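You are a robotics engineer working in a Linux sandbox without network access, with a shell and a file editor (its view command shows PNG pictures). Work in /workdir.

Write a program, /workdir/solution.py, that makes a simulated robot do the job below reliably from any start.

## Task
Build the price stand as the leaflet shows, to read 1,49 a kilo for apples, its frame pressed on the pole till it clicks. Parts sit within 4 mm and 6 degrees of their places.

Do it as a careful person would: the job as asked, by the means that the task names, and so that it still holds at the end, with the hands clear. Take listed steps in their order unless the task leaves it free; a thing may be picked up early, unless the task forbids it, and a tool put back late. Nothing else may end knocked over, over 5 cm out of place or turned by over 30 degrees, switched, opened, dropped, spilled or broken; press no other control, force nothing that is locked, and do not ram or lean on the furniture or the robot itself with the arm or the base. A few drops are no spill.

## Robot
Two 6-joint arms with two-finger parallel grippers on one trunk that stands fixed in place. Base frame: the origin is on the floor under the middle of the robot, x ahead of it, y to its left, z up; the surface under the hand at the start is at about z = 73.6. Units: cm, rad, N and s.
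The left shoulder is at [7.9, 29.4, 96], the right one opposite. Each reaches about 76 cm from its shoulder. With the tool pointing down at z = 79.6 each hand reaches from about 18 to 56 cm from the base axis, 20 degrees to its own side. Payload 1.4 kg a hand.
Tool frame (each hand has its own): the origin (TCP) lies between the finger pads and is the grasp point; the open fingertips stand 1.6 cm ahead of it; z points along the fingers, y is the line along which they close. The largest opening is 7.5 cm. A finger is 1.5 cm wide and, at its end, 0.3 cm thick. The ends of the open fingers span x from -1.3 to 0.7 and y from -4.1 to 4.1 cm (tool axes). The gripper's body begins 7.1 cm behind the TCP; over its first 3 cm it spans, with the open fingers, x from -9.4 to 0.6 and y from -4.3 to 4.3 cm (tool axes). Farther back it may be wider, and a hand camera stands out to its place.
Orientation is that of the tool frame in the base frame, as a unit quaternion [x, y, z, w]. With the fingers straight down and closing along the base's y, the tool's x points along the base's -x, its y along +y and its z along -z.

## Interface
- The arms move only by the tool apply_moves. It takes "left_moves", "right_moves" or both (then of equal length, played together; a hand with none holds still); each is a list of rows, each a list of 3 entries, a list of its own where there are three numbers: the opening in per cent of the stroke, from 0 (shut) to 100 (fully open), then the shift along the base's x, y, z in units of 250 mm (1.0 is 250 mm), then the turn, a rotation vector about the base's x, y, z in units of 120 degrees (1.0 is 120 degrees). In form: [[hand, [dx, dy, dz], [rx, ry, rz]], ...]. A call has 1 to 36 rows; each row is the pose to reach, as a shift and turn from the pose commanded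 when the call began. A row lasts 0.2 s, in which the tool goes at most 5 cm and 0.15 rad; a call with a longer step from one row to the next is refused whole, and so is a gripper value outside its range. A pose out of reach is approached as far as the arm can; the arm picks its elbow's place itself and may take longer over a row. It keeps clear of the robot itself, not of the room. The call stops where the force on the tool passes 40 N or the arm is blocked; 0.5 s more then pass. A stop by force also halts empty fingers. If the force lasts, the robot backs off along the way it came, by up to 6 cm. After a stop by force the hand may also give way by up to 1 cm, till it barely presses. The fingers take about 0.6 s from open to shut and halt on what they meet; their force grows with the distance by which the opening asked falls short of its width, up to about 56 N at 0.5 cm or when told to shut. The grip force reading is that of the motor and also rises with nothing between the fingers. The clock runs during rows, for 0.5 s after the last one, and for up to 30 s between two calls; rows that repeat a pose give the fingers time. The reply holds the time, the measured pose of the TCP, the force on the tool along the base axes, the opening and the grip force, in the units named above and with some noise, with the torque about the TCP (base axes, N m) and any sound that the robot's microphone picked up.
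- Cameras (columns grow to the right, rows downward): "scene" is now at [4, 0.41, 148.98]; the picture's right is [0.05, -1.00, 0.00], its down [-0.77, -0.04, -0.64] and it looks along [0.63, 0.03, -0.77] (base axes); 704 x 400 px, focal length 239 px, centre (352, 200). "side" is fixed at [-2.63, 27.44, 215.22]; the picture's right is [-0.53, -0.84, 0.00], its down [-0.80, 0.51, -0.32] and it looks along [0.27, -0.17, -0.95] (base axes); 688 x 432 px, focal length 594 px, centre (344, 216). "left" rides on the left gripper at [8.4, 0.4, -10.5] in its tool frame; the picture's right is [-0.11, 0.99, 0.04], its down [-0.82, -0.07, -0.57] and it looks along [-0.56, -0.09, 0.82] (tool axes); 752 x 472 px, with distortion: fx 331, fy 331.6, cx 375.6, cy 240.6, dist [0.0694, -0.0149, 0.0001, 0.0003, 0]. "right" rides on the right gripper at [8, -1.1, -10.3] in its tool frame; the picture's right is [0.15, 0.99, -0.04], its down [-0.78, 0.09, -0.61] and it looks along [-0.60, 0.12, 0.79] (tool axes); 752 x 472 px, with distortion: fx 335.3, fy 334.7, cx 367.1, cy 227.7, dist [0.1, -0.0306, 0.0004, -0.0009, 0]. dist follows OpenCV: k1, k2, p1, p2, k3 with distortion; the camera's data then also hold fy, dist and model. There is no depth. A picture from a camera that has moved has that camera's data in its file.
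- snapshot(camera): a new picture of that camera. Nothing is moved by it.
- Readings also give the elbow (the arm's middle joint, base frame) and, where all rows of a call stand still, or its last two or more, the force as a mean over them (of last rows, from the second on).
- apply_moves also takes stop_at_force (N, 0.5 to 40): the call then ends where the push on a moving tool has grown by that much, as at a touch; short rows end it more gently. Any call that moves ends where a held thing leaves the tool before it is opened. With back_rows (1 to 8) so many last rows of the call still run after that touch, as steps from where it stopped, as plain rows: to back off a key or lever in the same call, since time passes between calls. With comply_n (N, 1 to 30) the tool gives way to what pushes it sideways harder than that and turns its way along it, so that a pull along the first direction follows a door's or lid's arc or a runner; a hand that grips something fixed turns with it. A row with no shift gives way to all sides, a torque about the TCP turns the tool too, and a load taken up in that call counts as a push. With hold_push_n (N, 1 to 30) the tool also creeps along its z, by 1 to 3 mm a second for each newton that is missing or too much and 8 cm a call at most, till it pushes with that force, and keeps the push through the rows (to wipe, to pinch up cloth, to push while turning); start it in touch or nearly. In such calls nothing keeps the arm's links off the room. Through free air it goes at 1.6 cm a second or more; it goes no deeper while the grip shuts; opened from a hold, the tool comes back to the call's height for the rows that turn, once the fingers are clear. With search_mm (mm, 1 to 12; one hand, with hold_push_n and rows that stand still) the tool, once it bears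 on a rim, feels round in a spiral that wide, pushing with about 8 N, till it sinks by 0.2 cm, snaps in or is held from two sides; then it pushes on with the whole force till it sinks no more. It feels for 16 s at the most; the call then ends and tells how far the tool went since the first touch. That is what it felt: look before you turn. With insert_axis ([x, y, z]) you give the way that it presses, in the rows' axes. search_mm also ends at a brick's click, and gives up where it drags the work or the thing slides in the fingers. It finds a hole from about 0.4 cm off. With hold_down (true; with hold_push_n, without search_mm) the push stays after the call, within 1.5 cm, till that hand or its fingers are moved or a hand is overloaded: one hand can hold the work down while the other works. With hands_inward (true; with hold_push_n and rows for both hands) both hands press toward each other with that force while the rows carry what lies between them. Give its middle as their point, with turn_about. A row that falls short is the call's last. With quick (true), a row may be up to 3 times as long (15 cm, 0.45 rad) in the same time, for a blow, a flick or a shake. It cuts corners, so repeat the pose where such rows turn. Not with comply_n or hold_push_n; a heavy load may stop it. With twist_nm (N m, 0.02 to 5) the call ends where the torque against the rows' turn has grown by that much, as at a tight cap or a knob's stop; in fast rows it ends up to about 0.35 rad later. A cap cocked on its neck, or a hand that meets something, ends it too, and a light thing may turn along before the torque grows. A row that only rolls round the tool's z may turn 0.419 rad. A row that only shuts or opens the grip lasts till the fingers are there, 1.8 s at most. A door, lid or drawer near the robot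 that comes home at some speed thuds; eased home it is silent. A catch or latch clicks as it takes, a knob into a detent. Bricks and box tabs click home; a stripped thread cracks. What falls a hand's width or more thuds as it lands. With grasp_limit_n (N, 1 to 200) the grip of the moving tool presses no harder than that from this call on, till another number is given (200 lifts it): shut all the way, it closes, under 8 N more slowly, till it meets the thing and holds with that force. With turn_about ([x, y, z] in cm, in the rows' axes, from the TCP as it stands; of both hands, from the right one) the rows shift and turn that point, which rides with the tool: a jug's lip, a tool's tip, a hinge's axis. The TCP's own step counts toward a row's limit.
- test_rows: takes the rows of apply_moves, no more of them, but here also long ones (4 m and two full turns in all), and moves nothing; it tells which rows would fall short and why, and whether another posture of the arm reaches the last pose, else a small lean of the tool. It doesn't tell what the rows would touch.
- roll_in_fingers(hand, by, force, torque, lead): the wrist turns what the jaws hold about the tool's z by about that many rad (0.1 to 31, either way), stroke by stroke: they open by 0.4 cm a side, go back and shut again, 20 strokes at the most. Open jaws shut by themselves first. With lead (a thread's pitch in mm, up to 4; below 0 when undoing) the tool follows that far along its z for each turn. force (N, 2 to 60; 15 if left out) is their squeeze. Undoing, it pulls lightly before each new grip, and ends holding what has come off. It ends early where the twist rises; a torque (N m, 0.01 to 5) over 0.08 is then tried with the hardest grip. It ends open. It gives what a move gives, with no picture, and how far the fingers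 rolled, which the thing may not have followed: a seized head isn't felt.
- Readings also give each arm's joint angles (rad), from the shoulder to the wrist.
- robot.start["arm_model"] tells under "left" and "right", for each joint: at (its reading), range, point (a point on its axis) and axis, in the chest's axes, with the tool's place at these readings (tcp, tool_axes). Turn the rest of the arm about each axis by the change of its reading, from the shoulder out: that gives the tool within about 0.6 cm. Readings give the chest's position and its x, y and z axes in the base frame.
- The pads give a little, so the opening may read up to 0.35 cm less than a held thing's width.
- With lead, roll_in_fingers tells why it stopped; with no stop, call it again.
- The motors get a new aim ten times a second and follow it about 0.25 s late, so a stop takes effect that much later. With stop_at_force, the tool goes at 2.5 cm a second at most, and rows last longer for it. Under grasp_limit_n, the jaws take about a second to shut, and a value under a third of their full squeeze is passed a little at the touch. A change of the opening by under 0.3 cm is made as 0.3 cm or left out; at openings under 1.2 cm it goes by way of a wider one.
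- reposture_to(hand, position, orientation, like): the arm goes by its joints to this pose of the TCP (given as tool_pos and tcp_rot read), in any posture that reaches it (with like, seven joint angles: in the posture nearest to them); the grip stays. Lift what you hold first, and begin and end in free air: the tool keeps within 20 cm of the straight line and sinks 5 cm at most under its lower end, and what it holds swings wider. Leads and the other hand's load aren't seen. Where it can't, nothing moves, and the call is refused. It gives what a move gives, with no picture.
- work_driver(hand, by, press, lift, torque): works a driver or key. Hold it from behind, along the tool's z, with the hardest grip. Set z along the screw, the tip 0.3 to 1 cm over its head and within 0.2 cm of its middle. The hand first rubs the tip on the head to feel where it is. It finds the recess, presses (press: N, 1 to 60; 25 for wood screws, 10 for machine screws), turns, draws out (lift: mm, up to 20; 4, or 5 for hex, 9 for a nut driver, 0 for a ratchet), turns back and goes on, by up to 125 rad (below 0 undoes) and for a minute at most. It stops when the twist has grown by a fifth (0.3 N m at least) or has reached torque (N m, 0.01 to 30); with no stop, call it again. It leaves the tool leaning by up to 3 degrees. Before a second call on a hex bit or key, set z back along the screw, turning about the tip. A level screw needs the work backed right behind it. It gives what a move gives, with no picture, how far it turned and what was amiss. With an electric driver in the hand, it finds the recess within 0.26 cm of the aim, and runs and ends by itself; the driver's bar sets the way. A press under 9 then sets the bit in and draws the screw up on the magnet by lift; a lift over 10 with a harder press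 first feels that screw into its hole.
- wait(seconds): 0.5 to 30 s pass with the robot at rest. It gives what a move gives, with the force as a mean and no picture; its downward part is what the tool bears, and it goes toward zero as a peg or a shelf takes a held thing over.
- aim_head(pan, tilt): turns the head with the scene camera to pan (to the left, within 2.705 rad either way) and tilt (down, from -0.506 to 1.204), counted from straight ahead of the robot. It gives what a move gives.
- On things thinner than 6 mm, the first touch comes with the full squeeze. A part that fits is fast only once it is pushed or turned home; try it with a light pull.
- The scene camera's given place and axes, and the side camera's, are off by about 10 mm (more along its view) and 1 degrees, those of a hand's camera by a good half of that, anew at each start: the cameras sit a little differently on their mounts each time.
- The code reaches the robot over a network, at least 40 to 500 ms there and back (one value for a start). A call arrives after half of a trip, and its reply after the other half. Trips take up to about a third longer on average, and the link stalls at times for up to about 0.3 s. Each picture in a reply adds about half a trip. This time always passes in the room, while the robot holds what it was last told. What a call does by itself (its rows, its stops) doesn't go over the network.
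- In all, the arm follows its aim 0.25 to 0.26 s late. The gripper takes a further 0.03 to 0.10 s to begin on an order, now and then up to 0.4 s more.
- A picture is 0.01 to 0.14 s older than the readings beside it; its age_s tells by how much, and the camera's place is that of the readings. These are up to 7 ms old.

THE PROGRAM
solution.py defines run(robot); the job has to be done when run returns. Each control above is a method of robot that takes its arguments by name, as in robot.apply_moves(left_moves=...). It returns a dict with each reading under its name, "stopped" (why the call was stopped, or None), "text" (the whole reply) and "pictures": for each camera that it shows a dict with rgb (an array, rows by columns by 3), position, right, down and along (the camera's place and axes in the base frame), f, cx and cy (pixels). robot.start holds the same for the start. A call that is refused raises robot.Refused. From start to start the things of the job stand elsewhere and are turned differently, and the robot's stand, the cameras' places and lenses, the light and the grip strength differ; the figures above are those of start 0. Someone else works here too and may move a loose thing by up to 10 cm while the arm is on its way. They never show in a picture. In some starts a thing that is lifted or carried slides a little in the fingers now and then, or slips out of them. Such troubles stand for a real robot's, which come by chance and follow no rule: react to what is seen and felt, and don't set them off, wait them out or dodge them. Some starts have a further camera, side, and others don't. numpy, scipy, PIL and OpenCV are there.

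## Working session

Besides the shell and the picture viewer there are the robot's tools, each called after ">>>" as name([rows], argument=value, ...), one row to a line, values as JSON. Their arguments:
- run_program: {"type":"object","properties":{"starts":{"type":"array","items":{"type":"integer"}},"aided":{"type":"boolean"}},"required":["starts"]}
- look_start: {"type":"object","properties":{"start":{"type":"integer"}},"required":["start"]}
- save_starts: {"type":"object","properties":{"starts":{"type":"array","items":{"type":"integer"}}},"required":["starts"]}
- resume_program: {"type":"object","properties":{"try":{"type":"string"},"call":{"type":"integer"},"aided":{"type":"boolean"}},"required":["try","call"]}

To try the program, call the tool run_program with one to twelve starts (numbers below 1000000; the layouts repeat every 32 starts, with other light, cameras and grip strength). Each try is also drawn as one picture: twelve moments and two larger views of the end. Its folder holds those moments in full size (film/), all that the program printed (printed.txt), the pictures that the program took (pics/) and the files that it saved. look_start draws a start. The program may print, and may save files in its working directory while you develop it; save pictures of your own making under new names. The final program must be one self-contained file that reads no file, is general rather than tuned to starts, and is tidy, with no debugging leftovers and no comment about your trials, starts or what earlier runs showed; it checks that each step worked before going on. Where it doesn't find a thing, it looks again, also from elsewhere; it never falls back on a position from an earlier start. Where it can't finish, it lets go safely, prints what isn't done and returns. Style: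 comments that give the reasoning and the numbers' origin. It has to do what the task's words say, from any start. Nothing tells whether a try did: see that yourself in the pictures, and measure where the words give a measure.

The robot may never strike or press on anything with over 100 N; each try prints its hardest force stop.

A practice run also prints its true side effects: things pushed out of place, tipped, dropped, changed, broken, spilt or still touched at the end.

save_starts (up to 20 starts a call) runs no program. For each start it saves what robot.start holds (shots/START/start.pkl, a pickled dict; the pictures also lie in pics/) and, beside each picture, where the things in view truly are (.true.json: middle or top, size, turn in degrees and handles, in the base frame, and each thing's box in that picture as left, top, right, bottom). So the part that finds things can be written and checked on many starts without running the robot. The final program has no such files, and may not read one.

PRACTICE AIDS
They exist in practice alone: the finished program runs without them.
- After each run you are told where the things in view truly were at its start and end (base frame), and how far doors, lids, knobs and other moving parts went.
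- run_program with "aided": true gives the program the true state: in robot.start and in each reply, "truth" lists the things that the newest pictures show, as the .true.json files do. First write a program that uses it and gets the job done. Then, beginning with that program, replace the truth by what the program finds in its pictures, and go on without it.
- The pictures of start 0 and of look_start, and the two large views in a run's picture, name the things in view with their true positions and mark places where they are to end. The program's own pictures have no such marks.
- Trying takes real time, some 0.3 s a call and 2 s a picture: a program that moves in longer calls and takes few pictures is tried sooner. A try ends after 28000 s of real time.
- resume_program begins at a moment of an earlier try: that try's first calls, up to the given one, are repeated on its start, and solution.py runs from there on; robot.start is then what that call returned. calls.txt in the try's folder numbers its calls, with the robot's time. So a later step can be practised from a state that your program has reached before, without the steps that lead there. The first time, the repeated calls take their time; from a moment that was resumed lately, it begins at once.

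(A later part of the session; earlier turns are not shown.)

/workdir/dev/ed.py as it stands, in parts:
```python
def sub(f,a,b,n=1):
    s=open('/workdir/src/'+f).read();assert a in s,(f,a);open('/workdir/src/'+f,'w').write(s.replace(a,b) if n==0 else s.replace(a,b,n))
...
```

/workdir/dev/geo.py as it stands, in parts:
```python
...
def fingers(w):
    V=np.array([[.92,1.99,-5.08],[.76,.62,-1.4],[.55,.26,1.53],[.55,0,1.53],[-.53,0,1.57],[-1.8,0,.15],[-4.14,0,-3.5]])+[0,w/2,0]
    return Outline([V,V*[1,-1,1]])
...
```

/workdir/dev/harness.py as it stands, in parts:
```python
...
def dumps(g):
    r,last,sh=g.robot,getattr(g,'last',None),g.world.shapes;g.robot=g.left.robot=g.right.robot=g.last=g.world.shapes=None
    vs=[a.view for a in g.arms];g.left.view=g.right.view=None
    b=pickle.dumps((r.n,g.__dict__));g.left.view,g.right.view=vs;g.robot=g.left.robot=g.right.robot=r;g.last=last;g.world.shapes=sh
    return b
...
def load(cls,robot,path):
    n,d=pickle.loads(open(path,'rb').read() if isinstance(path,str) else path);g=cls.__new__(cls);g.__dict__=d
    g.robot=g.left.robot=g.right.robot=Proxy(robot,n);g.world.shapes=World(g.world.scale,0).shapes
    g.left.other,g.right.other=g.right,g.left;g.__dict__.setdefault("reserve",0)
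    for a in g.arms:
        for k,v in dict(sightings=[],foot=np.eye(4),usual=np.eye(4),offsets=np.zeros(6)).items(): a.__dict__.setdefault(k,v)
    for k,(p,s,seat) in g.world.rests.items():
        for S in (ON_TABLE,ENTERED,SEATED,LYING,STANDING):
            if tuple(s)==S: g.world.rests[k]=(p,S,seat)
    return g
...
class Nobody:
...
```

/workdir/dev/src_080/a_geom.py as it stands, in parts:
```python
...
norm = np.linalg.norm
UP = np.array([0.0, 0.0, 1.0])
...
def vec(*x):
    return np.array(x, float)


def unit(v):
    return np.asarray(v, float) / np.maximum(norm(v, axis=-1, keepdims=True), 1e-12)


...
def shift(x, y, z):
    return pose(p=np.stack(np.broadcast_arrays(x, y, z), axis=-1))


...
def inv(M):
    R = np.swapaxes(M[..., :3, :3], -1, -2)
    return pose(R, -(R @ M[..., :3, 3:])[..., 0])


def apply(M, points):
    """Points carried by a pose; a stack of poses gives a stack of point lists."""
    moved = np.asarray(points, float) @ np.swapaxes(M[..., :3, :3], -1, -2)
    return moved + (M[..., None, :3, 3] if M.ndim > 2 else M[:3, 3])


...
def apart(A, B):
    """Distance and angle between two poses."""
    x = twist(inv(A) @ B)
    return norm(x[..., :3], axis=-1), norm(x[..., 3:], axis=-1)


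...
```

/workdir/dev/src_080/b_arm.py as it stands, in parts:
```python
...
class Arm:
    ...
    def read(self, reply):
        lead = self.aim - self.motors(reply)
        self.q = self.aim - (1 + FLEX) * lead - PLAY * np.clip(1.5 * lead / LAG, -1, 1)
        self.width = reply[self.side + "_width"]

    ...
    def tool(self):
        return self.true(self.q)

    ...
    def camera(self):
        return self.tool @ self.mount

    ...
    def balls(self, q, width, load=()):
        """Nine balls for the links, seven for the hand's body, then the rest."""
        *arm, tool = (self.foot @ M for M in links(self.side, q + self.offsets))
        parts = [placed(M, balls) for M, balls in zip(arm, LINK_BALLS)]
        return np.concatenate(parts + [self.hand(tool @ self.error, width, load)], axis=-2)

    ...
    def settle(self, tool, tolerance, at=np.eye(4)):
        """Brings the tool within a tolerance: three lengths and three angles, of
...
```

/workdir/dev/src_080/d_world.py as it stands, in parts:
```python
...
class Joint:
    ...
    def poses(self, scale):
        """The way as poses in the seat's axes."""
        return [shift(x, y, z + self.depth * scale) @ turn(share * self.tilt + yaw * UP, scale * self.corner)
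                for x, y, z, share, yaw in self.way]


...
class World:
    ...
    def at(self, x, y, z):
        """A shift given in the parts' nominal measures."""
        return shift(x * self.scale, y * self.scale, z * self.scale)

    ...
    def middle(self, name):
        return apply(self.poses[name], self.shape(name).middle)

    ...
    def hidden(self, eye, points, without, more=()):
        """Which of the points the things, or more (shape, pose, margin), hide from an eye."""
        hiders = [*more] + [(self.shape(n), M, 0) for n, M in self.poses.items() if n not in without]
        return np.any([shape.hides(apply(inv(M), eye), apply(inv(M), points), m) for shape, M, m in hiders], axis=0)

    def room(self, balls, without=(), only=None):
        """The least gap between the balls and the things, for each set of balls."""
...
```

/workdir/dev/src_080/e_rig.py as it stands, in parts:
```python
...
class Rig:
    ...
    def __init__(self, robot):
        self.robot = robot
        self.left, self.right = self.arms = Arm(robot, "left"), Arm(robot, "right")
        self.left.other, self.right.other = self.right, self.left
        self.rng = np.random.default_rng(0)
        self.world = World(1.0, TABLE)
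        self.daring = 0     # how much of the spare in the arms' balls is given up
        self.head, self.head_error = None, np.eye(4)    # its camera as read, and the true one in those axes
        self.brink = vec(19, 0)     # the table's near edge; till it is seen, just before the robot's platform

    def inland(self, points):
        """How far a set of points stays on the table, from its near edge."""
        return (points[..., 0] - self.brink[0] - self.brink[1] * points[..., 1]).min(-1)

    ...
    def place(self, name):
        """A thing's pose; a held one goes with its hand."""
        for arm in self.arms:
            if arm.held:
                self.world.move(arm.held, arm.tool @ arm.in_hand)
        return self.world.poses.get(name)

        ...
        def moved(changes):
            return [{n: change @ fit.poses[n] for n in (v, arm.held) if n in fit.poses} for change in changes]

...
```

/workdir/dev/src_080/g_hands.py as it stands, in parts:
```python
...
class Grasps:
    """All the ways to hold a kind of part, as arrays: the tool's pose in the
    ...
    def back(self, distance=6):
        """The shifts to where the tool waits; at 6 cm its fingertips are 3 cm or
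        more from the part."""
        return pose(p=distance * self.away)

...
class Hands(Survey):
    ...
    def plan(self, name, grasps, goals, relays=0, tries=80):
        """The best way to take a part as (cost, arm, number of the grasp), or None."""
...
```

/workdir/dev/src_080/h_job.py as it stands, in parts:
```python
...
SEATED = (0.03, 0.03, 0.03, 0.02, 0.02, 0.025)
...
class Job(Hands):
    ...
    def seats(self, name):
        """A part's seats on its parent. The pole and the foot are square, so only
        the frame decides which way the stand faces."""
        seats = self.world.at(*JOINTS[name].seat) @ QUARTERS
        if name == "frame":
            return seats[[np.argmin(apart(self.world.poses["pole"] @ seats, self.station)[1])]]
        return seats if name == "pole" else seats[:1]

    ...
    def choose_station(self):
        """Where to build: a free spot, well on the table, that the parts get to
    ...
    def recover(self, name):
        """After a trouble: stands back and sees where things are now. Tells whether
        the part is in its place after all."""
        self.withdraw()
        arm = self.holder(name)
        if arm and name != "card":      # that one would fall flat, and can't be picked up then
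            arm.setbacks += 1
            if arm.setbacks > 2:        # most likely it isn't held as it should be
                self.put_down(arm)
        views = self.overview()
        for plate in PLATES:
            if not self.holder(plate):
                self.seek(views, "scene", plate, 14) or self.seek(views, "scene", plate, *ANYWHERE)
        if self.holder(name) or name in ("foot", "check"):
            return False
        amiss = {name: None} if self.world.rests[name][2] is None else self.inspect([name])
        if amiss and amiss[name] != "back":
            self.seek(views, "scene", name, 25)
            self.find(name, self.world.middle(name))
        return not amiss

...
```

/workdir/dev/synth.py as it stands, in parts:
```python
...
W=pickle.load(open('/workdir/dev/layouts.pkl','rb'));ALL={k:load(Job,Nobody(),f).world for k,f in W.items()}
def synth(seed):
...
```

```bash
cd /workdir; cat src/g_hands.py
```

```text
# ------------------------------------------------------------------ grasping

@functools.cache
class Grasps:
    """All the ways to hold a kind of part, as arrays: the tool's pose in the
    part's axes, a lean that the part is given first, the width between the pads,
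    the opening to come with, the side to come from in the tool's axes, whether the
    fingertips go down to the ground, and a cost."""

    def __init__(self, world, kind):
        # The wide card can turn between the pads. So it is held near its middle and
        # with the middle of the pads, which is 0.5 cm beside the TCP.
        rows, card = [], kind == "card"

        def add(points, axes, pitches, width, cost, depth=0.0, leans=(np.eye(4),), spare=2.6, plumb=False, low=False):
            for point, roll, pitch in itertools.product(points, (0, np.pi), rad(pitches)):
                tool = world.at(*point) @ axes @ rz(roll) @ ry(pitch) @ shift(0.5 * card, 0, -depth)
                for lean in leans:
                    opening = min(width * world.scale + spare + 2 * norm(apply(lean, point) - point), STROKE)
                    rows.append((tool, lean, width * world.scale, opening, apply(ry(-pitch * plumb), -UP), low,
                                 cost + pitch ** 2 + 0.1 * abs(point[0]) * card))

        across, behind, before = rz(np.pi / 2) @ DOWN, rx(np.pi / 2) @ rz(np.pi / 2), rx(-np.pi / 2) @ rz(np.pi / 2)
        if kind == "foot":
            for axes in (DOWN, across):
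                add([(0, 0, 2.3)], axes, range(-50, 51, 10), 2.594, 0, depth=0.6)
        if kind == "pole":
            for axes in (DOWN, across):
                add([(0, 0, 5.8)], axes, range(-90, 91, 15), 1.4, 0, leans=rz(rad(range(-12, 13, 6))))
                # If it stands free close to the card, with the hand tilted away from that.
                add([(0, 0, 6)], axes, range(-60, 61, 10), 1.4, 1.5, depth=0.7, spare=1.5,
                    leans=[turn(tilt * axes[:3, 0] + yaw * UP, 6 * UP) for tilt, yaw in zip(*grid(*[rad([-14, 0, 14])] * 2))])
            for axes in QUARTERS @ behind:      # with the very tips, if it lies
                add([(0, 0, 1.5), (0, 0, 4.5), (0, 0, 6)], axes, range(-45, 46, 15), 1.4, 5, depth=1, spare=1.8, low=True)
        if kind == "frame":
            # By its faces over the socket, to mount it; across its height or by
            # the socket, to lift it off the table.
            add([(0, -0.07, 5.3)], DOWN, range(-20, 21, 10), 2.02, 0)
            for y, cost in ((1.0, 1), (1.4, 2)):
                add([(x, y, 4.7) for x in (-7, -5.5, 5.5, 7)], rx(np.pi / 2), range(-50, 51, 10), 5.4, cost, spare=1.7)
            add([(0, 0.1, 0.9)], behind, range(-60, 61, 10), 2.18, 4, depth=1.1, plumb=True)
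            add([(0, 0.45, 0.7), (0, 0.4, 0.2)], behind, range(-54, 55, 3), 2.18, 5, depth=1.1, plumb=True,
                leans=ry(rad([-12, 0, 12])))
            add([(0, -0.2, 0.8)], before, range(-60, 61, 10), 2.18, 4, depth=1.1, plumb=True)
        if kind == "tile":
            add([(0, 0, 5.0)], DOWN, range(-40, 41, 10), 0.4, 0, depth=0.6, leans=rx(rad([-6, 0, 6])))
            add([(0, 0, 5.0)], across, range(-50, 51, 10), 4.0, 4, depth=0.8, spare=1.8)
            # Lower down, which leaves its top to the other hand.
            add([(0, 0, 3.2)], across, (-90, -75, -60, -45, 45, 60, 75, 90), 4.0, 5, depth=0.7, spare=1.8)
            # If it has fallen: by its faces from the side, or flat by its edges.
            add([(0, 0, 1.5)], DOWN, (-110, -90, -70, 70, 90, 110), 0.4, 4, depth=1.5)
            for axes in (behind, before):
                add([(0, 0, 1.5), (0, 0, 2.7)], axes, range(-30, 31, 10), 4.0, 6, depth=1.5, spare=1.4, low=True)
                add([(x, 0, 2.9) for x in (-1.2, 0, 1.2)], axes @ rz(np.pi / 2), range(-30, 31, 10), 5.8, 7,
                    depth=1.5, spare=1.4, low=True)
        if card:
            # By its top or a side; and by its bottom, on its way from one hand to the other and back.
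            tilts = rx(rad(range(-8, 9, 4)))
            add([(x, 0, 10.5) for x in (-7.5, -4, 0, 4, 7.5)], DOWN, range(-90, 91, 15), 0.4, 0, leans=tilts)
            add([(-7.5, 0, 8), (7.5, 0, 8)], DOWN, (-90, -75, -60, 60, 75, 90), 0.4, 1, leans=tilts)
            add([(x, 0, 1.5) for x in (-6, 0, 6)], np.eye(4), range(-60, 61, 30), 0.4, 1)
            # If it stands square to an outstretched arm, it is turned a little together with its board.
            tilts, yaws = grid(rad([-6, 0, 6]), rad([-15, -8, 8, 15]))
            add([(0, 0, 10.5)], DOWN, (-60, -45, 45, 60), 0.4, 0.5, leans=rz(yaws) @ rx(tilts), spare=4.5)
        self.tool, self.lean, self.width, self.opening, self.away, self.low, self.cost = map(np.array, zip(*rows))
        self.cost = self.cost + 20 * apart(self.lean, np.eye(4))[1]
        self.lift = LIFT[kind] + 2.5 * self.low
        self.play = 1.3 * card      # two hands on the card see it edge-on, and so not how far apart they are

    def back(self, distance=6):
        """The shifts to where the tool waits; at 6 cm its fingertips are 3 cm or
        more from the part."""
        return pose(p=distance * self.away)

    def lifts(self, part):
        """The ways up for a part at that pose: along itself, if it stands in a holder."""
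        return self.lift[:, None] * (UP if lying(part) else (part @ self.lean)[:, :3, 2])


# How far a part is lifted to get clear, and how far above its seat it may be let go.
LIFT = {"foot": 4, "pole": 3.5, "frame": 3, "tile": 4, "card": 5.5}
DROP = {"foot": 0, "pole": 0, "frame": 0, "tile": 2, "card": 0}
HOVER = shift(0, 0, 2.5)    # a part before its way in: more than the readings may be off
BACK = shift(0, 0, -5)      # the tool after it has let go
# How well the open hand has to sit: along the pads it matters little.
SNUG = vec(0.3, 0.1, 0.2, 0.02, 0.04, 0.02)
WEIGHT = {"foot": 10.5, "frame": 1.6, "card": 1.0}     # N, as the arms feel it; the rest weighs next to nothing
HANDOVER = 4                # cost of changing hands
MEETING = (26, -14, 94), (48, 14, 110)      # corners of the space in which that is done


def cramp(arm, ways, wanted):
    """The cost of too little slack for overshoots and for the readings' errors."""
    return 3 * np.clip(wanted - np.min([arm.joints(way)[1] for way in ways], axis=0), 0, 2) ** 2


def burden(arm, name, part):
    """The cost of a part's leverage on the shoulder, which gives out at about 7 N m."""
    return 0.07 * max(WEIGHT.get(name, 0) * norm((part[:3, 3] - SHOULDER[arm.side])[:2]) - 600, 0)


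class Hands(Survey):
    """Picking parts up and passing them from hand to hand."""

    def pick_costs(self, arm, name, grasps):
        """The cost of taking a part with each grasp. Open or shut, the fingers may
        meet nothing else, save that the tips of a low grasp touch the ground."""
        part, giver = self.place(name), self.holder(name)
        tools, allowance = part @ grasps.lean @ grasps.tool, 0.8 * grasps.low * (not giver)
        ways = [tools, tools @ grasps.back(3), tools @ grasps.back()] + [pose(p=grasps.lifts(part)) @ tools] * (not giver)
        strains = [self.strain(arm, shift(0, 0, allowance) @ way, grasps.opening, alone=not giver) for way in ways]
        fingers = np.hstack([arm.hand(tools, width)[:, 7:] for width in (grasps.opening, grasps.width)])
        fingers[..., 2] = np.maximum(fingers[..., 2].T, fingers[..., 2].min(1) + allowance).T
        free = self.world.room(fingers, without=[name]) > 0
        if giver:
            free &= self.leeway(giver, inv(giver.in_hand), giver.width, grasps) > 0.2
        elif not lying(part):
            free &= ~grasps.low
        risk = 60 * self.askew(name, part @ grasps.lean) + cramp(arm, ways[::3], 1.1) + burden(arm, name, part)
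        for other in filter(self.world.wobbly, set(self.world.poses) - {name}):
            gap = self.world.room(np.hstack([arm.hand(way, grasps.opening) for way in ways]), only=[other])
            risk += 3 * np.maximum(2.5 - gap, 0) ** 2
        return np.where(free, grasps.cost + np.max(strains, axis=0) + risk, np.inf)

    def askew(self, name, poses):
        """How far these poses of a part are from safe ones. Held askew in its holder,
        it would wedge and take the plate up with it: a flat part at a tilt of about 7
        degrees, the pole at a turn of 11."""
        world = self.world
        if lying(world.poses[name]) or world.wobbly(name) or self.holder(name):
            return 0
        if name == "pole":
            return np.maximum(np.min([apart(M, poses)[1] for M in world.poses["board"] @ QUARTERS], axis=0) - rad(5), 0)
        return np.maximum(np.arcsin(norm(poses[:, :2, 2], axis=1)) - rad(6.5), 0)

    def put_costs(self, arm, name, tools, widths, goals):
        """The cost of putting a part down with each grasp, for each goal. A tile is
        only firm enough for that when held from its top."""
        before, costs = self.place(name), []
        saved, arm.held, arm.other.held = (arm.held, arm.other.held), None, None
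        for goal in goals:
            self.world.move(name, goal @ self.world.at(0, 0, DROP[kind_of(name)]))
            low, high = self.world.poses[name] @ tools, goal @ HOVER @ JOINTS[name].poses(self.world.scale)[0] @ tools
            costs.append(np.max([self.strain(arm, way, widths + 1.4) for way in (high, low, low @ BACK)], axis=0))
            costs[-1] += cramp(arm, (high, low), 1.5) + burden(arm, name, goal)
            if name == "frame":
                # The push that clicks aims 5 cm lower and 3 cm nearer, and the robot refuses an aim in its own body.
                costs[-1] -= 3 * np.minimum(self.world.room(arm.hand(shift(-3, 0, -5) @ low, widths), self.world.poses), 0)
        arm.held, arm.other.held = saved
        self.world.move(name, before)
        return np.where((kind_of(name) == "tile") & (tools[:, 2, 2] > -0.57), np.inf, costs)

    def leeway(self, giver, grasp, width, grasps):
        """The gap between a hand that holds a part and the other one, for each of
        the latter's grasps: as that comes, as both hold, and as the first lets go."""
        j, gaps = np.flatnonzero(grasps.lean.trace(0, 1, 2) == 4), []       # a held part can't be given a lean
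        for ours, theirs in ((width, grasps.opening), (width, grasps.width), (min(width + 2.5, STROKE), grasps.width)):
            a, b = giver.hand(grasp, ours), giver.other.hand(grasps.tool[j], theirs[j])
            gaps += [gap_between(a, b) - grasps.play, gap_between(a[:7], b[:, :7]) - 3.5]
        return np.bincount(j, np.min(gaps, axis=0), len(grasps.tool))

    def onward_costs(self, name, grasps, goals, relays=0):
        """For each arm and grasp, the cost of getting the part to a goal, if it may
        change hands so many more times."""
        costs = {arm: self.put_costs(arm, name, grasps.tool, grasps.width, goals).min(0) for arm in self.arms}
        for _ in range(relays):
            for taker, theirs in [(arm, costs[arm] + grasps.cost + 2 * HANDOVER) for arm in self.arms]:
                for j in np.argsort(theirs)[:40]:
                    apart_enough = self.leeway(taker, grasps.tool[j], grasps.width[j], grasps) > 0.7
                    costs[taker.other] = np.minimum(costs[taker.other], np.where(apart_enough, theirs[j], np.inf))
        return costs

    def meeting(self, giver, name, grasp, width, grasps, costs):
        """Joint angles at which the giver can hold a part out, in the air between
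        the arms, so that the other hand gets it by a grasp of low cost. Poses are
        drawn at random, and then ever more closely round the best ones."""
        taker, load, gap = giver.other, self.world.balls(name, inv(grasp)), self.leeway(giver, grasp, width, grasps)
        costs = np.where(gap > 0.5, costs + grasps.cost, np.inf)
        if np.isinf(costs.min()):
            return None
        j = self.rng.choice(np.flatnonzero(costs < costs.min() + 5), 3000)
        turns, spots = Rotation.from_quat(self.rng.normal(size=(3000, 4))), self.rng.uniform(*MEETING, (3000, 3))
        for spread in (0.3, 0.2, 0.1, 0):
            parts = pose(turns.as_matrix(), spots)
            takes = parts @ grasps.tool[j]
            (q, _, theirs, waiting), slacks = zip(giver.joints(parts @ grasp), giver.joints(parts @ grasp @ BACK),
                                                  taker.joints(takes), taker.joints(takes @ grasps.back()[j]))
            a, b = giver.balls(q, 6, load[::4]), taker.balls(theirs, STROKE)[:, :16]
            ease = np.min([np.min(slacks, axis=0) - 2, 3 * gap[j], 3 * arm_gap(a[:, :16], b) - 1], axis=0)
            best = np.argsort(-ease)[:200]
            rooms = [self.room(arm, angles[best], STROKE, [name], True) for arm, angles in ((giver, q), (taker, theirs), (taker, waiting))]
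            rooms += [self.world.room(a[best], [name]) - 1, arm_gap(a[best], taker.balls(waiting[best], STROKE)[:, :16]) + 1]
            ease = np.minimum(ease[best], 3 * np.min(rooms, axis=0) - 4.5)
            best = best[np.argsort(costs[j[best]] + 8 / np.maximum(ease, 0.1) - 99 * np.minimum(ease, 0))[:30]]
            j, noise = np.repeat(j[best], 20), self.rng.normal(0, spread, (2, 600, 3))
            turns = Rotation.from_rotvec(noise[0]) * turns[np.repeat(best, 20)]
            spots = np.clip(spots[np.repeat(best, 20)] + 15 * noise[1], *MEETING)
        return q[best[0]] if ease.max() > 0 else None

    def plan(self, name, grasps, goals, relays=0, tries=80):
        """The best way to take a part as (cost, arm, number of the grasp), or None."""
        puts = self.onward_costs(name, grasps, goals)
        onward = self.onward_costs(name, grasps, goals, relays) if relays else puts
        giver, options, passes = self.holder(name), [], []
        for arm in self.arms:
            if arm is not giver:
                picks, theirs = self.pick_costs(arm, name, grasps), onward[arm.other]
                picks += 0.2 * norm(arm.joints(self.place(name) @ grasps.tool @ grasps.back())[0] - arm.q, axis=1)
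                options += [(cost, arm, i, None) for i, cost in enumerate(picks + (onward if giver else puts)[arm])]
                if not giver:
                    passes += [(cost, arm, i, theirs) for i, cost in enumerate(picks + HANDOVER + theirs.min())]
        direct = min(options, key=FIRST)
        for cost, arm, i, theirs in sorted(passes, key=FIRST)[:120]:
            if cost < direct[0]:    # but this hand may be in the way of the other one's best grasp
                free = self.leeway(arm, grasps.tool[i], grasps.width[i], grasps) > 0.5
                options.append((cost + np.min(theirs[free], initial=np.inf) - theirs.min(), arm, i, theirs))
        for cost, arm, i, theirs in sorted(options, key=FIRST)[:tries] + [direct]:
            if np.isinf(cost):
                break
            if theirs is None or self.meeting(arm, name, grasps.tool[i], grasps.width[i], grasps, theirs) is not None:
                return cost, arm, i
        return None

    def fetch(self, name, goals):
        """Gets a part into a hand that can put it at one of the goals."""
        grasps = Grasps(self.world, kind_of(name))

        def choose():
            for relays, self.daring in itertools.product(range(3), (0, 0.5, 1)):
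                plan = self.plan(name, grasps, goals, relays)
                if plan:
                    return plan[1:]
            raise Trouble(f"no hand can reach the {name}")

        arm = self.holder(name) or self.take(name, grasps, choose)
        for passes in range(3):
            holds = np.array([inv(arm.in_hand)] + [arm.grasp] * bool(passes))
            if np.isfinite(self.put_costs(arm, name, holds, vec(arm.width), goals).min()):
                break
            for relays in range(3):
                theirs = self.onward_costs(name, grasps, goals, relays)[arm.other]
                q = self.meeting(arm, name, inv(arm.in_hand), arm.width, grasps, theirs)
                if q is not None:
                    break
            else:
                raise Trouble(f"the {name} can't change hands")
            self.park(arm.other)
            self.go(arm, q)
            self.size_up(arm)
            arm = self.take(name, grasps, choose)
        self.park(arm.other)
        return arm

    def size_up(self, arm):
        """Looks how a part sits in its hand. The hand that holds the card sees
        only an edge of it, so the other one looks at its face."""
        name, part = arm.held, self.place(arm.held)
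        if name != "card":
            self.look([arm], [name], [name])
        elif self.face(arm.other, self.world.balls(name, part)[::4, :3], lambda u: min(abs(u @ part[:3, 1]), 0.8), (24, 30, 36), [name]):
            self.look([arm, arm.other], [name], [name])

    def take(self, name, grasps, choose):
        """Grasps a part by sight and gets it clear of what held it. The grasp is
        chosen anew after the first look, which shows what the arm can truly reach."""
        marks, giver = self.world.company(name), self.holder(name)
        if marks == [name] and not giver and name not in WEIGHT:    # too small to show alone where the camera is
            marks += [n for plate in PLATES for n in self.world.family(plate)]
        for _ in range(4):
            arm, i = choose()
            grasp, eyes = grasps.lean[i] @ grasps.tool[i], [arm, giver] if giver else [arm]
            arm.opening, far, near = grasps.opening[i], grasp @ grasps.back()[i], grasp @ grasps.back(3.5)[i]
            distance, angle = apart(arm.tool, self.place(name) @ far)
            if distance < 3 and angle < 0.25 and arm.doubt < 0.25:
                break
            if not giver:
                self.park(arm.other)
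            self.reach(arm, self.place(name) @ far)
            self.look(eyes, marks, [name])
        arm.line(self.place(name) @ far, self.place(name) @ near)
        self.look(eyes, marks, [name])
        arm.settle(self.place(name) @ near, 2 * SNUG)
        low = grasps.low[i] and not giver       # then the hand is aimed from 1 cm over the ground
        arm.line(shift(0, 0, low) @ self.place(name) @ grasp, step=0.7)
        self.look(eyes, marks, [name])
        arm.settle(shift(0, 0, low) @ self.place(name) @ grasp, SNUG)
        part, way_up = self.place(name) @ grasps.lean[i], grasps.lifts(self.place(name))[i]
        if low:
            arm.trace([self.place(name) @ grasp], 0.3)
            arm.press(3)
        arm.grip(0)
        if not max(grasps.width[i] - 0.55, 0.03) < arm.width < grasps.width[i] + 0.35:
            arm.grip(grasps.opening[i])
            raise Trouble(f"the fingers didn't close on the {name} as they should")
        if name == "card" and "board" in marks:
            self.world.move("board", self.world.level(part @ inv(self.place(name)) @ self.place("board")))
        arm.held, arm.grasp, arm.in_hand = name, grasps.tool[i], inv(arm.tool) @ part
        arm.in_hand, arm.heard, arm.firm, arm.setbacks = arm.squared(), "", arm.width, 0
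        self.world.rests[name], arm.load = (arm.side, GRIPPED, None), WEIGHT.get(name, 0) * self.world.scale ** 3
        if giver:
            self.release(giver, 2.5)
            self.sees([arm], [name], [name])
        else:
            self.lift(arm, marks, way_up)
        return arm

    def lift(self, arm, marks, way):
        """Lifts a grasped part. If it doesn't come up alone, it is set down again.
        A plate's weight holds the soft arm back by 1.3 to 2 cm, its own friction
        seldom by over 0.8."""
        name, before, ground = arm.held, arm.tool, self.lowest(arm.held)
        others = [n for n in marks if n != name]
        arm.trace([shift(*way) @ before], 0.6)
        short = way[2] - (arm.tool - before)[2, 3]
        share = self.sees([arm], [name] + others, [name]) or len(others) and self.sees([arm], others)
        if short > 1.5 or share < (SURE if short > 0.8 else FOUND):
            arm.trace([before], 0.6)
            self.world.settle(name, self.place(name))
            self.release(arm, 2)
            raise Trouble(f"the {name} didn't come up as it should")
        slid = ground + way[2] - self.lowest(name)
        if slid > 0.7:
            arm.line(shift(*min(slid, 3) * unit(way)) @ arm.tool, step=0.6)
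        if kind_of(name) == "tile" and lying(self.place(name)):     # only now is its top plain to see
            self.figure({arm.side: arm.view}, arm.side, name)
            change = inv(arm.tool @ arm.in_hand) @ self.world.poses[name]
            arm.in_hand, arm.grasp = arm.in_hand @ change, inv(change) @ arm.grasp

    def release(self, arm, by):
        """Opens the fingers by so much and draws the hand back."""
        arm.load = 0
        arm.grip(0)     # takes the strain off the joints first, or the hand would jump
        arm.held = None
        arm.grip(arm.width + by)
        arm.line(arm.tool @ BACK, step=0.8)
```

```bash
cd /workdir; python3 - <<'E'
import cv2,numpy as np
d='runs/082_start816/pics/'
ims=[cv2.imread(d+n+'.png') for n in ('090_left','096_left','099_left','108_left')]
cv2.imwrite('pics/m.png',np.vstack([np.hstack(ims[:2]),np.hstack(ims[2:])]))
E
cat dev/replay.py dev/x_go.py; sed -n '/def terms/,/^def best_of/p' src/c_vision.py
```

```text
# offline replay of recorded looks
import glob,json,pickle,sys,time,os
for _f in sorted(glob.glob('/workdir/src/*.py')): exec(compile(open(_f).read(),_f,'exec'))
exec(open('/workdir/dev/harness.py').read());Rig.look=_look
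def looks(run):
    d=glob.glob(f'/workdir/runs/{run}*')[0];out={};fh=open(d+'/looks.pkl','rb')
    files=sorted((f for f in glob.glob(d+'/pics/*.png') if not f.split('/')[-1].startswith('000_')),key=lambda f:int(f.split('/')[-1].split('_')[0]))
    calls=[int(l.split()[0]) for l in open(d+'/calls.txt') if 'snapshot' in l];pic=dict(zip(calls[::-1],files[::-1]))
    while True:
        try: r=pickle.load(fh)
        except EOFError: break
        out[r[0]+len(r[2])]=(*r,pic)
    old=dict(pic);o=max(range(4),key=lambda o:sum(v in old.get(r[0]+k+1+o,'').split('/')[-1] for r in out.values() for k,v in enumerate(r[2])))
    pic.clear();pic.update({n-o:f for n,f in old.items()})
    return out
class Player:
    Refused=Exception;start={}
    def __init__(s,n,pic): s.n=n;s.pic=pic
    def snapshot(s,camera):
        s.n+=1;f=s.pic[s.n];assert camera in f.split('/')[-1],(camera,f);p=json.load(open(f[:-3]+'json'));p['rgb']=cv2.imread(f)[...,::-1]
        return dict(pictures={camera:p})
def state(rec):
    n,b,sides,names,focus,kw,pic=rec;g=load(Job,Player(n,pic),b)
    return g,[getattr(g,s) for s in sides],names,focus
def again(rec):
    g,arms,names,focus=state(rec)
    try: g.look(arms,names,focus,**rec[5])
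    except Trouble as e: print('TROUBLE',e)
    return g
def run(robot):
    import re
    best=None
    for path in sorted(glob.glob('/workdir/runs/'+open('/workdir/dev/resume.txt').read().strip()+'*/looks.pkl')):
        for n,r in states(path.split('/')[-2]).items():
            d=pickle.loads(r[1])[1]
            e=max(np.abs(a.motors(robot.start)-a.q).max() for a in d['arms'])
            if best is None or e<best[0]: best=(e,path,r)
    g=load(Job,robot,best[2][1]);print(best[:2],best[2][0])
    for a in g.arms: a.reset(robot.start)
    w=g.world;todo=[n for n in list(JOINTS)[1:] if w.rests[n][2] is None][:1]
    for k in range(3):
        try: g.note('=====',todo[0]);g.step(todo[0],k);break
        except Trouble as t: print('Trouble with the x:',t)
    print('calls',g.robot.n)
    def terms(self, soft):
        for a, b, back, weight in self.ties:
            relative = inv(self.poses[a]) @ self.poses[b]
            yield weight @ twist(back @ relative), [(b, weight), (a, -weight @ adjoint(inv(relative)))]
        for (v, name), m in self.found.items():
            view, carrier = self.views[v], self.bodies[name][1]
            seen = inv(self.poses[v]) @ self.poses[carrier]
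            local = apply(seen, m["points"])
            m["miss"] = np.sum((view.project(local) - m["target"]) * m["normals"], axis=1)
            # Neighbouring points err alike, so each counts as if 1 px uncertain.
            w = np.sqrt(m["weight"] * m["strength"]) / (1 + (m["miss"] / (1.5 * soft)) ** 2)
            z = np.maximum(local[:, 2:], 0.5)
            d = m["normals"] * view.focal / z
            d = np.c_[d, -np.sum(d * local[:, :2], axis=1) / z[:, 0]] * w[:, None]
            e = d @ seen[:3, :3]
            yield w * m["miss"], [(v, -np.c_[d, np.cross(local, d)]),
                                  (carrier, np.c_[e, np.cross(m["points"], e)])]

    def quality(self, name=None, view=None):
        """Share of the visible edge points that have an edge within about a
        pixel or, from close by, 0.4 mm; and their weighted number."""
        ms = [m for (v, n), m in self.found.items() if name in (None, n) and view in (None, v)]
        total = sum(m["weight"].sum() for m in ms)
        hits = sum(np.sum(m["weight"] * m["strength"] * np.exp(-(m["miss"] / m["near"]) ** 2)) for m in ms)
        return hits / max(total, 8), total


def search(fit, v, names, doubt, rng, best):
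    """Coarse search for the camera's true pose. It is swung at random round what
    it sees, each such try is slid across the picture, and the slide becomes a turn.
    The better tries are then jiggled, ever less, into their best match."""
    view, camera, hits = fit.views[v], fit.poses[v], []
    seen = [fit.visible(v, n) for n in names]
    local, normals, weight = (np.concatenate([s[k] for s in seen]) for k in (1, 3, 4))
    tangents = np.vstack([fit.bodies[n][0].tangents[s[5]] @ (inv(fit.place(n)) @ camera)[:3, :3] for n, s in zip(names, seen)])
    if len(local) < 8:
        return []
    every, reach = len(local) // 150 + 1, int(10 + 40 * doubt)
    local, normals, tangents, weight = local[::every], normals[::every], tangents[::every], weight[::every]
    k = np.round(np.arctan2(normals[:, 1], normals[:, 0]) * 12 / np.pi).astype(int) % 12
    maps, slides, middle = view.edge_maps(5), np.arange(-reach, reach + 1, 2), local.mean(0)
    penalty = 0.05 * (slides[:, None] ** 2 + slides ** 2) / reach ** 2
    for size in np.linspace(0, 1.3, int(20 + 80 * doubt)) ** 0.5:
        x = size * doubt * rng.normal(size=4)
        change = turn(0.04 * x[:3], middle) @ shift(*0.7 * x[3] * unit(middle))
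        pixels = view.project(apply(change, local))
        # A turn of the camera moves the picture's rim farther than its middle.
        gain = 1 + view.rays(pixels)[:, :2] ** 2
        x = np.clip(pixels[:, :1] + gain[:, :1] * slides + 0.5, 0, view.width - 1).astype(int)
        y = np.clip(pixels[:, 1:] + gain[:, 1:] * slides + 0.5, 0, view.height - 1).astype(int)
        score = np.tensordot(weight / weight.sum(), maps[k[:, None, None], y[:, :, None], x[:, None, :]], 1) - penalty
        i, j = np.unravel_index(score.argmax(), score.shape)
        hits.append((score[i, j], penalty[i, j], turn([-slides[i] / view.focal[1], slides[j] / view.focal[0], 0]) @ change))
    _, penalties, changes = map(np.array, zip(*sorted(hits, key=FIRST, reverse=True)[:8 + 2 * best]))
    for size in (1, 0.8, 0.6, 0.4, 0.3):
        x = rng.normal(size=(len(changes), 150, 6)) * np.linspace(0, size, 150)[:, None] * (0.15, 0.15, 0.4, 0.02, 0.02, 0.02)
        tries = changes[:, None] @ pose(p=middle + x[..., :3]) @ rx(x[..., 3]) @ ry(x[..., 4]) @ rz(x[..., 5]) @ shift(*-middle)
        scores = view.support(tries, local, tangents) @ weight / weight.sum()
        changes = tries[range(len(tries)), scores.argmax(1)]
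    return list(camera @ inv(changes[np.argsort(penalties - scores.max(1))[:best]]))


def best_of(fit, starts, reaches=(6, 4, 3, 2), names=(None,), view=None, trust=0.003):
```

View /workdir/pics/m.png

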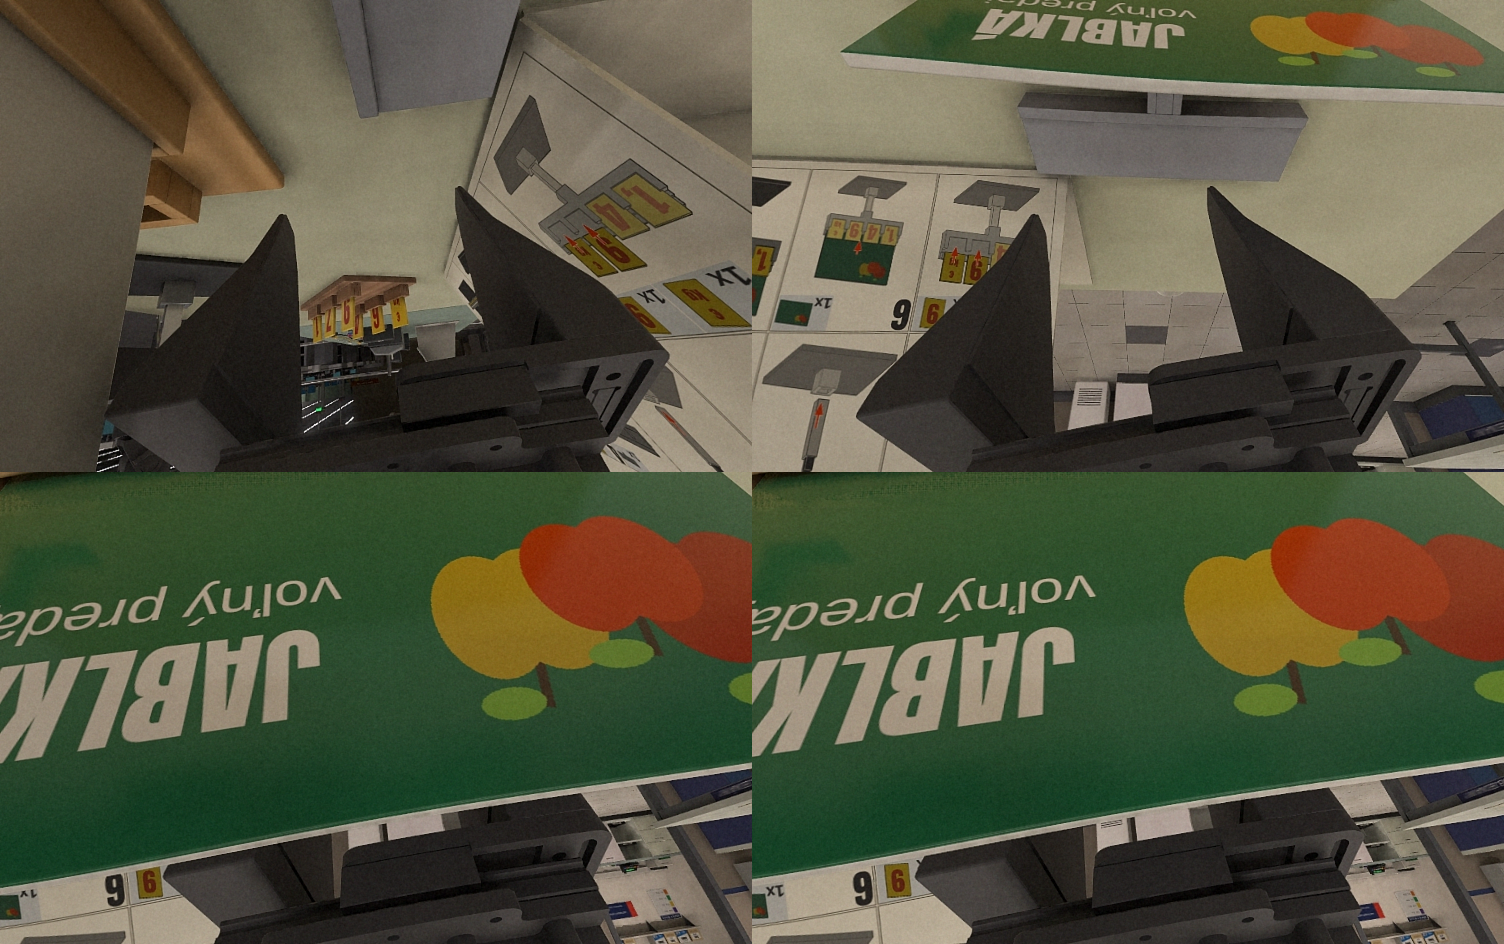

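```bash
cd /workdir; cat dev/synth.py; cat dev/truthworld.py; nproc; grep -l "frame can't be seen" runs/*/printed.txt runs/*/log.txt 2>/dev/null | wc -l
```

```text
# dry runs of the planner on recombined layouts
exec(open('/workdir/dev/replay.py').read())
W=pickle.load(open('/workdir/dev/layouts.pkl','rb'));ALL={k:load(Job,Nobody(),f).world for k,f in W.items()}
def synth(seed):
    r=np.random.default_rng(seed)
    while True:
        k=r.integers(32);g=load(Job,Nobody(),W[k]);w=g.world;w.rests['frame']=('table',LYING,None)
        def flat(M): return shift(M[0,3],M[1,3],0)@rz(yaw_of(M))
        dy=w.middle('board')[1]+w.middle('rack')[1]
        for n in ('foot','board','rack'):
            o=ALL[r.integers(32)];M=w.level(o.poses[n]);M[1,3]+=(dy-o.middle('board')[1]-o.middle('rack')[1])/2
            w.move(n,shift(*r.normal(0,1.5,2),0)@M@rz(r.normal(0,.1) if n!='foot' else r.uniform(0,7)))
        o=ALL[r.integers(32)];F=shift(0,0,w.table-o.table)@flat(w.poses['board'])@inv(flat(o.poses['board']))@o.poses['frame'];w.poses['frame']=F
        on=o.room(o.balls('frame',o.poses['frame']),only=['board'])<0.6
        if not on and w.middle('frame')[0]<w.middle('board')[0]: w.poses['frame']=turn([0,0,r.uniform(0,7)],w.middle('frame'))@F
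        def gap(a,b): return w.room(w.balls(a,w.poses[a]),only=b)
        if gap('foot',['board','rack','frame'])<.8 or gap('rack',['board','frame'])<1 or not on and gap('frame',['board'])<.3: continue
        if w.middle('frame')[0]>75 or min(g.inland(w.balls(n,w.poses[n])) for n in ('foot','board','rack','frame'))<1: continue
        if 'leaflet' in w.poses and gap('leaflet',['foot','board','rack','frame'])<1: continue
        return g,k
def dry(g):
    w=g.world;out='';bad=0
    try: g.choose_station()
    except Trouble as t: return str(t),1
    out=f"{g.station[:2,3].round()} {np.degrees(yaw_of(g.station)):.0f}"
    for name,joint in JOINTS.items():
        goals=g.station@QUARTERS if name=='foot' else w.poses[joint.parent]@g.seats(name);G=Grasps(w,kind_of(name))
        if name=='foot' and apart(goals,w.poses[name])[0].min()<1: continue
        for relays,g.daring in itertools.product(range(3),(0,.5,1)):
            o=g.plan(name,G,goals,relays,tries=20)
            if o: break
        H=o and np.isinf(g.put_costs(o[1],name,G.tool,G.width,goals).min(0)[o[2]])
        out+=f' {name.split()[-1][:2]}:'+(f'{o[0]:.0f}{o[1].side[0]}{"H"*bool(H)}{"R"*relays}{"!"*int(2*g.daring)}' if o else 'NONE');bad+=not o;g.daring=0
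        w.poses[name]=goals[0]
        if name!='foot': w.rests[name]=(joint.parent,SEATED,None)
    return out,bad
if sys.argv[0].endswith('synth.py'):
    for s in eval(sys.argv[1]):
        g,k=synth(s);P=g.world.poses
        d=' '.join('%s %2.0f %3.0f %4.0f'%(n[:2],*g.world.middle(n)[:2],np.degrees(yaw_of(P[n]))) for n in ('foot','board','rack','frame'))
        print(s,'k%d'%k,d,'|',dry(g)[0],flush=True)
def truth_world(T,s):
    w=World(s,T['price stand foot']['foot_top_z'][0]);tp=lambda t:shift(*t['centre'][:2],t['foot_top_z'][0])@rz(rad(t['yaw']))
    for k,n in(('price stand foot','foot'),('square pole','pole'),('apple card','card'),('parts board','board'),('tile rack','rack')):
        if k in T: w.poses[n]=tp(T[k])
    for k,t in T.items():
        if k.endswith(' tile'): w.poses['tile '+k.split()[-2]]=tp(t)
    if 'price frame' in T:
        t=T['price frame'];w.poses['frame']=shift(*t['centre'])@rz(rad(t['yaw']))@rx(np.pi/2)@w.at(0,0,-3.7)
    return w
2
24
```

```bash
cd /workdir; diff -rq src dev/src_080; cat > dev/moved.py <<'E'
# the frame shifted by up to 10 cm after the pole is in: which grasp is chosen, and does the camera see it
import sys
exec(open('/workdir/dev/synth.py').read())
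def ready(k):
    f=f'/tmp/ready{k}.pkl'
    if not os.path.exists(f):
        g=load(Job,Nobody(),W[k]);fix(g);w=g.world;g.choose_station();w.poses['foot']=g.station
        w.poses['pole']=g.station@w.at(0,0,.8);w.rests['pole']=('foot',SEATED,w.at(0,0,.8));open(f,'wb').write(dumps(g))
    return fix(load(Job,Nobody(),f))
def fix(g):
    g.__dict__.setdefault('failures',[]);g.__dict__.setdefault('choice',None);return g
def choose(g,name='frame'):
    w=g.world;G=Grasps(w,name);goals=w.poses['pole']@g.seats(name)
    for relays,g.daring in itertools.product(range(2),(0,.5,1)):
        o=g.plan(name,G,goals,relays,tries=20)
        if o: break
    else: return 'NONE'
    c,arm,i=o;P=w.poses[name];pts=w.balls(name,P,0)[:,:3]+.1*UP;vis=[]
    for b in (6,0):
        cam=P@G.lean[i]@G.tool[i]@G.back(b)[i]@arm.mount;x,y,z=apply(inv(cam),pts).T
        vis.append(np.mean(~w.hidden(cam[:3,3],pts,[name])&(abs(x)<1.1*z)&(abs(y)<.7*z)))
    return f'{c:.0f}{arm.side[0]}{"R"*relays}{"!"*int(2*g.daring)} w{G.width[i]:.1f} v{vis[0]:.1f}/{vis[1]:.1f}'+' BLIND'*bool(min(vis)<.25)
if sys.argv[0].endswith('moved.py'):
  for k in eval(sys.argv[1]):
    g=ready(k);w=g.world;F=w.poses['frame'];r=np.random.default_rng(k);on=w.room(w.balls('frame',F),only=['board'])<.3
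    out=[choose(g)];m=w.middle('frame')
    for d in ([(1.7,5.9)] if k==16 else [])+[r.uniform(3,10)*unit(r.normal(size=2)) for _ in range(40)]:
        M=shift(*d,0)@F
        if on or len(out)>6 or w.room(w.balls('frame',M),only=[n for n in w.poses if n!='frame'])<.3 or g.inland(w.balls('frame',M))<1: continue
        w.settle('frame',M);out.append('(%.0f,%.0f) '%tuple(d)+choose(g))
    print(k,m[:2].round(),'on' if on else '',' | '.join(out),flush=True)
E
export OMP_NUM_THREADS=1 OPENBLAS_NUM_THREADS=1; (timeout 560 python3 dev/moved.py "[16]+list(range(0,16))" > /tmp/mv0.txt 2>&1 &  timeout 560 python3 dev/moved.py "range(17,32)" > /tmp/mv1.txt 2>&1; wait); cat /tmp/mv0.txt /tmp/mv1.txt
```

```text
16 [58. 25.]  12l w2.3 v0.1/0.1 BLIND | (2,6) 12l w2.3 v0.0/0.0 BLIND | (-1,-6) 12l w2.3 v0.8/0.8 | (-1,7) 9l w5.8 v1.0/1.0 | (-1,6) 9l w5.8 v1.0/1.0 | (-0,4) 12l w5.8 v0.6/0.6 | (-1,9) 9l w5.8 v0.7/0.7
0 [37. 45.] on 8l w5.2 v1.0/1.0
1 [40. 26.] on 8l w5.4 v0.5/0.5
2 [38. 34.] on 7l w5.4 v1.0/1.0
3 [43. 37.] on 7l w5.3 v1.0/1.0
4 [44. 20.] on 7l w5.2 v1.0/1.0
5 [35. 24.]  8l w5.3 v0.4/0.5 | (-8,-2) 8l w5.3 v0.5/0.5 | (5,0) 8l w5.3 v0.4/0.5 | (-4,4) 8l w5.3 v0.4/0.5 | (2,-10) 8l w5.3 v0.6/0.6 | (6,1) 8l w5.3 v0.4/0.5 | (-1,-9) 8l w5.3 v0.6/0.6
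6 [43. 11.]  8r w5.7 v0.4/0.6 | (-6,-1) 8r w5.7 v0.6/0.6 | (2,3) 9r w5.7 v1.0/1.0 | (-2,-2) 8r w5.7 v1.0/1.0 | (6,4) 16lR w5.7 v0.7/0.7 | (6,0) 16lR w5.7 v1.0/1.0 | (3,-1) 9r w5.7 v1.0/1.0
7 [40. -4.]  8r w5.1 v1.0/1.0 | (-2,-4) 8r w5.1 v1.0/1.0 | (3,-1) 8r w5.1 v1.0/1.0 | (5,4) 8r w5.1 v1.0/1.0 | (-4,-6) 8r w5.1 v1.0/1.0 | (-0,-3) 8r w5.1 v1.0/1.0 | (-3,-6) 8r w5.1 v1.0/1.0
8 [39. 25.] on 7l w5.1 v1.0/1.0
9 [35. 20.] on 8l w5.4 v0.6/0.6
17 [49. 32.] on 8l w5.4 v0.7/0.7
18 [30. 33.] on 8l w5.6 v0.4/0.5
19 [39. 13.]  8r w5.1 v1.0/1.0 | (5,2) 8r w5.1 v1.0/1.0 | (1,-3) 8r w5.1 v1.0/1.0 | (-6,6) 8l w5.1 v1.0/1.0 | (-2,6) 8l w5.1 v1.0/1.0 | (-6,-5) 8r w5.1 v1.0/1.0 | (0,-4) 8r w5.1 v1.0/1.0
20 [43. 47.] on 8l w5.7 v1.0/1.0
21 [50. 28.] on 8l w5.6 v1.0/1.0
22 [33. 35.] on 8l w5.9 v0.5/0.6
23 [35. 30.] on 8l w5.3 v0.7/0.7
24 [66. 22.]  12l w2.2 v1.0/1.0 | (2,-5) 12l w2.2 v1.0/1.0 | (-5,-4) 12l w2.2 v1.0/1.0 | (-9,-1) 10l w5.4 v1.0/1.0 | (3,-7) 12l w2.2 v1.0/1.0 | (-5,3) 12l w2.2 v1.0/1.0 | (2,-6) 12l w2.2 v1.0/1.0
25 [35. 47.]  8l w5.2 v1.0/1.0 | (-0,-4) 8l w5.2 v1.0/1.0 | (0,6) 8l w5.2 v1.0/1.0 | (-2,10) 7l w5.2 v1.0/1.0 | (-4,-3) 8l w5.2 v1.0/1.0 | (-4,4) 8l w5.2 v1.0/1.0 | (6,-3) 8l w5.2 v1.0/1.0
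```

```bash
cd /workdir; python3 - <<'E'
exec(open('/workdir/dev/ed.py').read())
sub('g_hands.py','''            risk += 3 * np.maximum(2.5 - gap, 0) ** 2
        return np.where(free, grasps.cost + np.max(strains, axis=0) + risk, np.inf)
''','''            risk += 3 * np.maximum(2.5 - gap, 0) ** 2
        # One trouble with a grasp may be chance. After more, unlike grasps are preferred.
        repeats = sum(norm(apart(M, grasps.tool) / vec([4], [0.7]), axis=0) < 1 for key, M in self.failures if key == (arm, name))
        risk += 2 * repeats * (repeats - 1) + 40 * np.maximum(self.screened(name, tools @ arm.mount) - 0.5, 0)
        return np.where(free, grasps.cost + np.max(strains, axis=0) + risk, np.inf)

    def screened(self, name, cameras):
        """The share of a part that the card hides from each camera. A hand's camera
        stands so far out that the card can come between it and the fingers."""
        others = set(self.world.poses) - {"card"} | {name}
        return np.mean([self.world.hidden(point, cameras[:, :3, 3], others)
                        for point in self.world.balls(name, self.place(name))[::7, :3]], axis=0)
''')
sub('g_hands.py','''            arm, i = choose()
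''','''            arm, i = choose()
            self.choice = [((arm, name), grasps.tool[i])]
''')
sub('e_rig.py','''        self.head, self.head_error = None''','''        self.choice, self.failures = [], []     # the grasp chosen last, and those that ended in a trouble
        self.head, self.head_error = None''')
sub('h_job.py','''        the part is in its place after all."""
''','''        the part is in its place after all."""
        self.choice, self.failures = [], self.failures + self.choice
''')
E
sed -i 's/g.__dict__.setdefault("reserve",0)/g.__dict__.setdefault("failures",[]);g.__dict__.setdefault("choice",[])/' dev/harness.py
cat > dev/moved2.py <<'E'
import sys
exec(open('/workdir/dev/moved.py').read())
for k in eval(sys.argv[1]):
  g=ready(k);w=g.world;F=w.poses['frame'];print('layout',k,w.middle('frame').round(),flush=True)
  for dx in eval(sys.argv[2]):
    out=[]
    for dy in (-9,-6,-3,0,3,6,9):
        M=shift(dx,dy,0)@F
        if np.hypot(dx,dy)>10.5 or w.room(w.balls('frame',M),only=[n for n in w.poses if n not in('frame','leaflet')])<.3 or 'leaflet' in w.poses and w.room(w.balls('frame',M),only=['leaflet'])<-.19: continue
        w.settle('frame',M);out.append(f'{dy}: '+choose(g))
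    print(dx,' | '.join(out),flush=True)
E
python3 - <<'E'
import sys;sys.argv=['x']
exec(open('/workdir/dev/synth.py').read())
print([(k,w.middle('frame')[:2].round().tolist(),w.middle('card')[:2].round().tolist()) for k,w in sorted(ALL.items()) if w.middle('frame')[0]>w.middle('board')[0]])
E
export OMP_NUM_THREADS=1 OPENBLAS_NUM_THREADS=1; (timeout 540 python3 dev/moved2.py "[16]" "(0,1.7)" > /tmp/mv0.txt 2>&1 &  timeout 540 python3 dev/moved2.py "[16]" "(-1,1,3,5)" > /tmp/mv1.txt 2>&1; wait); cat /tmp/mv0.txt /tmp/mv1.txt
```

```text
[(11, [75.0, 32.0], [51.0, 29.0]), (12, [66.0, 23.0], [56.0, 31.0]), (16, [58.0, 25.0], [50.0, 32.0]), (24, [66.0, 22.0], [48.0, 39.0])]
layout 16 [58. 25. 75.]
0 -9: 12l w2.3 v1.0/0.8 | -6: 12l w2.3 v0.9/0.9 | -3: 12l w2.3 v0.6/0.6 | 0: 27l w2.3 v0.1/0.1 BLIND | 3: 32l w2.3 v0.0/0.0 BLIND | 6: 12l w5.8 v0.6/0.6 | 9: 11l w5.8 v0.7/0.7
1.7 -9: 12l w2.3 v1.0/1.0 | -6: 12l w2.3 v0.9/0.9 | -3: 12l w2.3 v0.6/0.6 | 0: 27l w2.3 v0.1/0.1 BLIND | 3: 32l w2.3 v0.0/0.0 BLIND | 6: 32l w2.3 v0.0/0.0 BLIND | 9: 32l w2.3 v0.0/0.0 BLIND
layout 16 [58. 25. 75.]
-1 -9: 11l w5.8 v0.6/0.6 | -6: 11l w5.8 v0.6/0.6 | -3: 10l w5.8 v0.5/0.6 | 0: 10l w5.8 v0.5/0.6 | 3: 9l w5.8 v0.5/0.6 | 6: 9l w5.8 v1.0/1.0 | 9: 9l w5.8 v1.0/1.0
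1 -9: 12l w2.3 v1.0/1.0 | -6: 12l w2.3 v0.9/0.9 | -3: 12l w2.3 v0.6/0.6 | 0: 26l w2.3 v0.3/0.3 | 3: 32l w2.3 v0.0/0.0 BLIND | 6: 32l w2.3 v0.0/0.0 BLIND | 9: 32l w2.3 v0.0/0.0 BLIND
3 9: 33l w2.3 v0.0/0.0 BLIND
5 9: 33l!! w2.3 v0.0/0.0 BLIND
```

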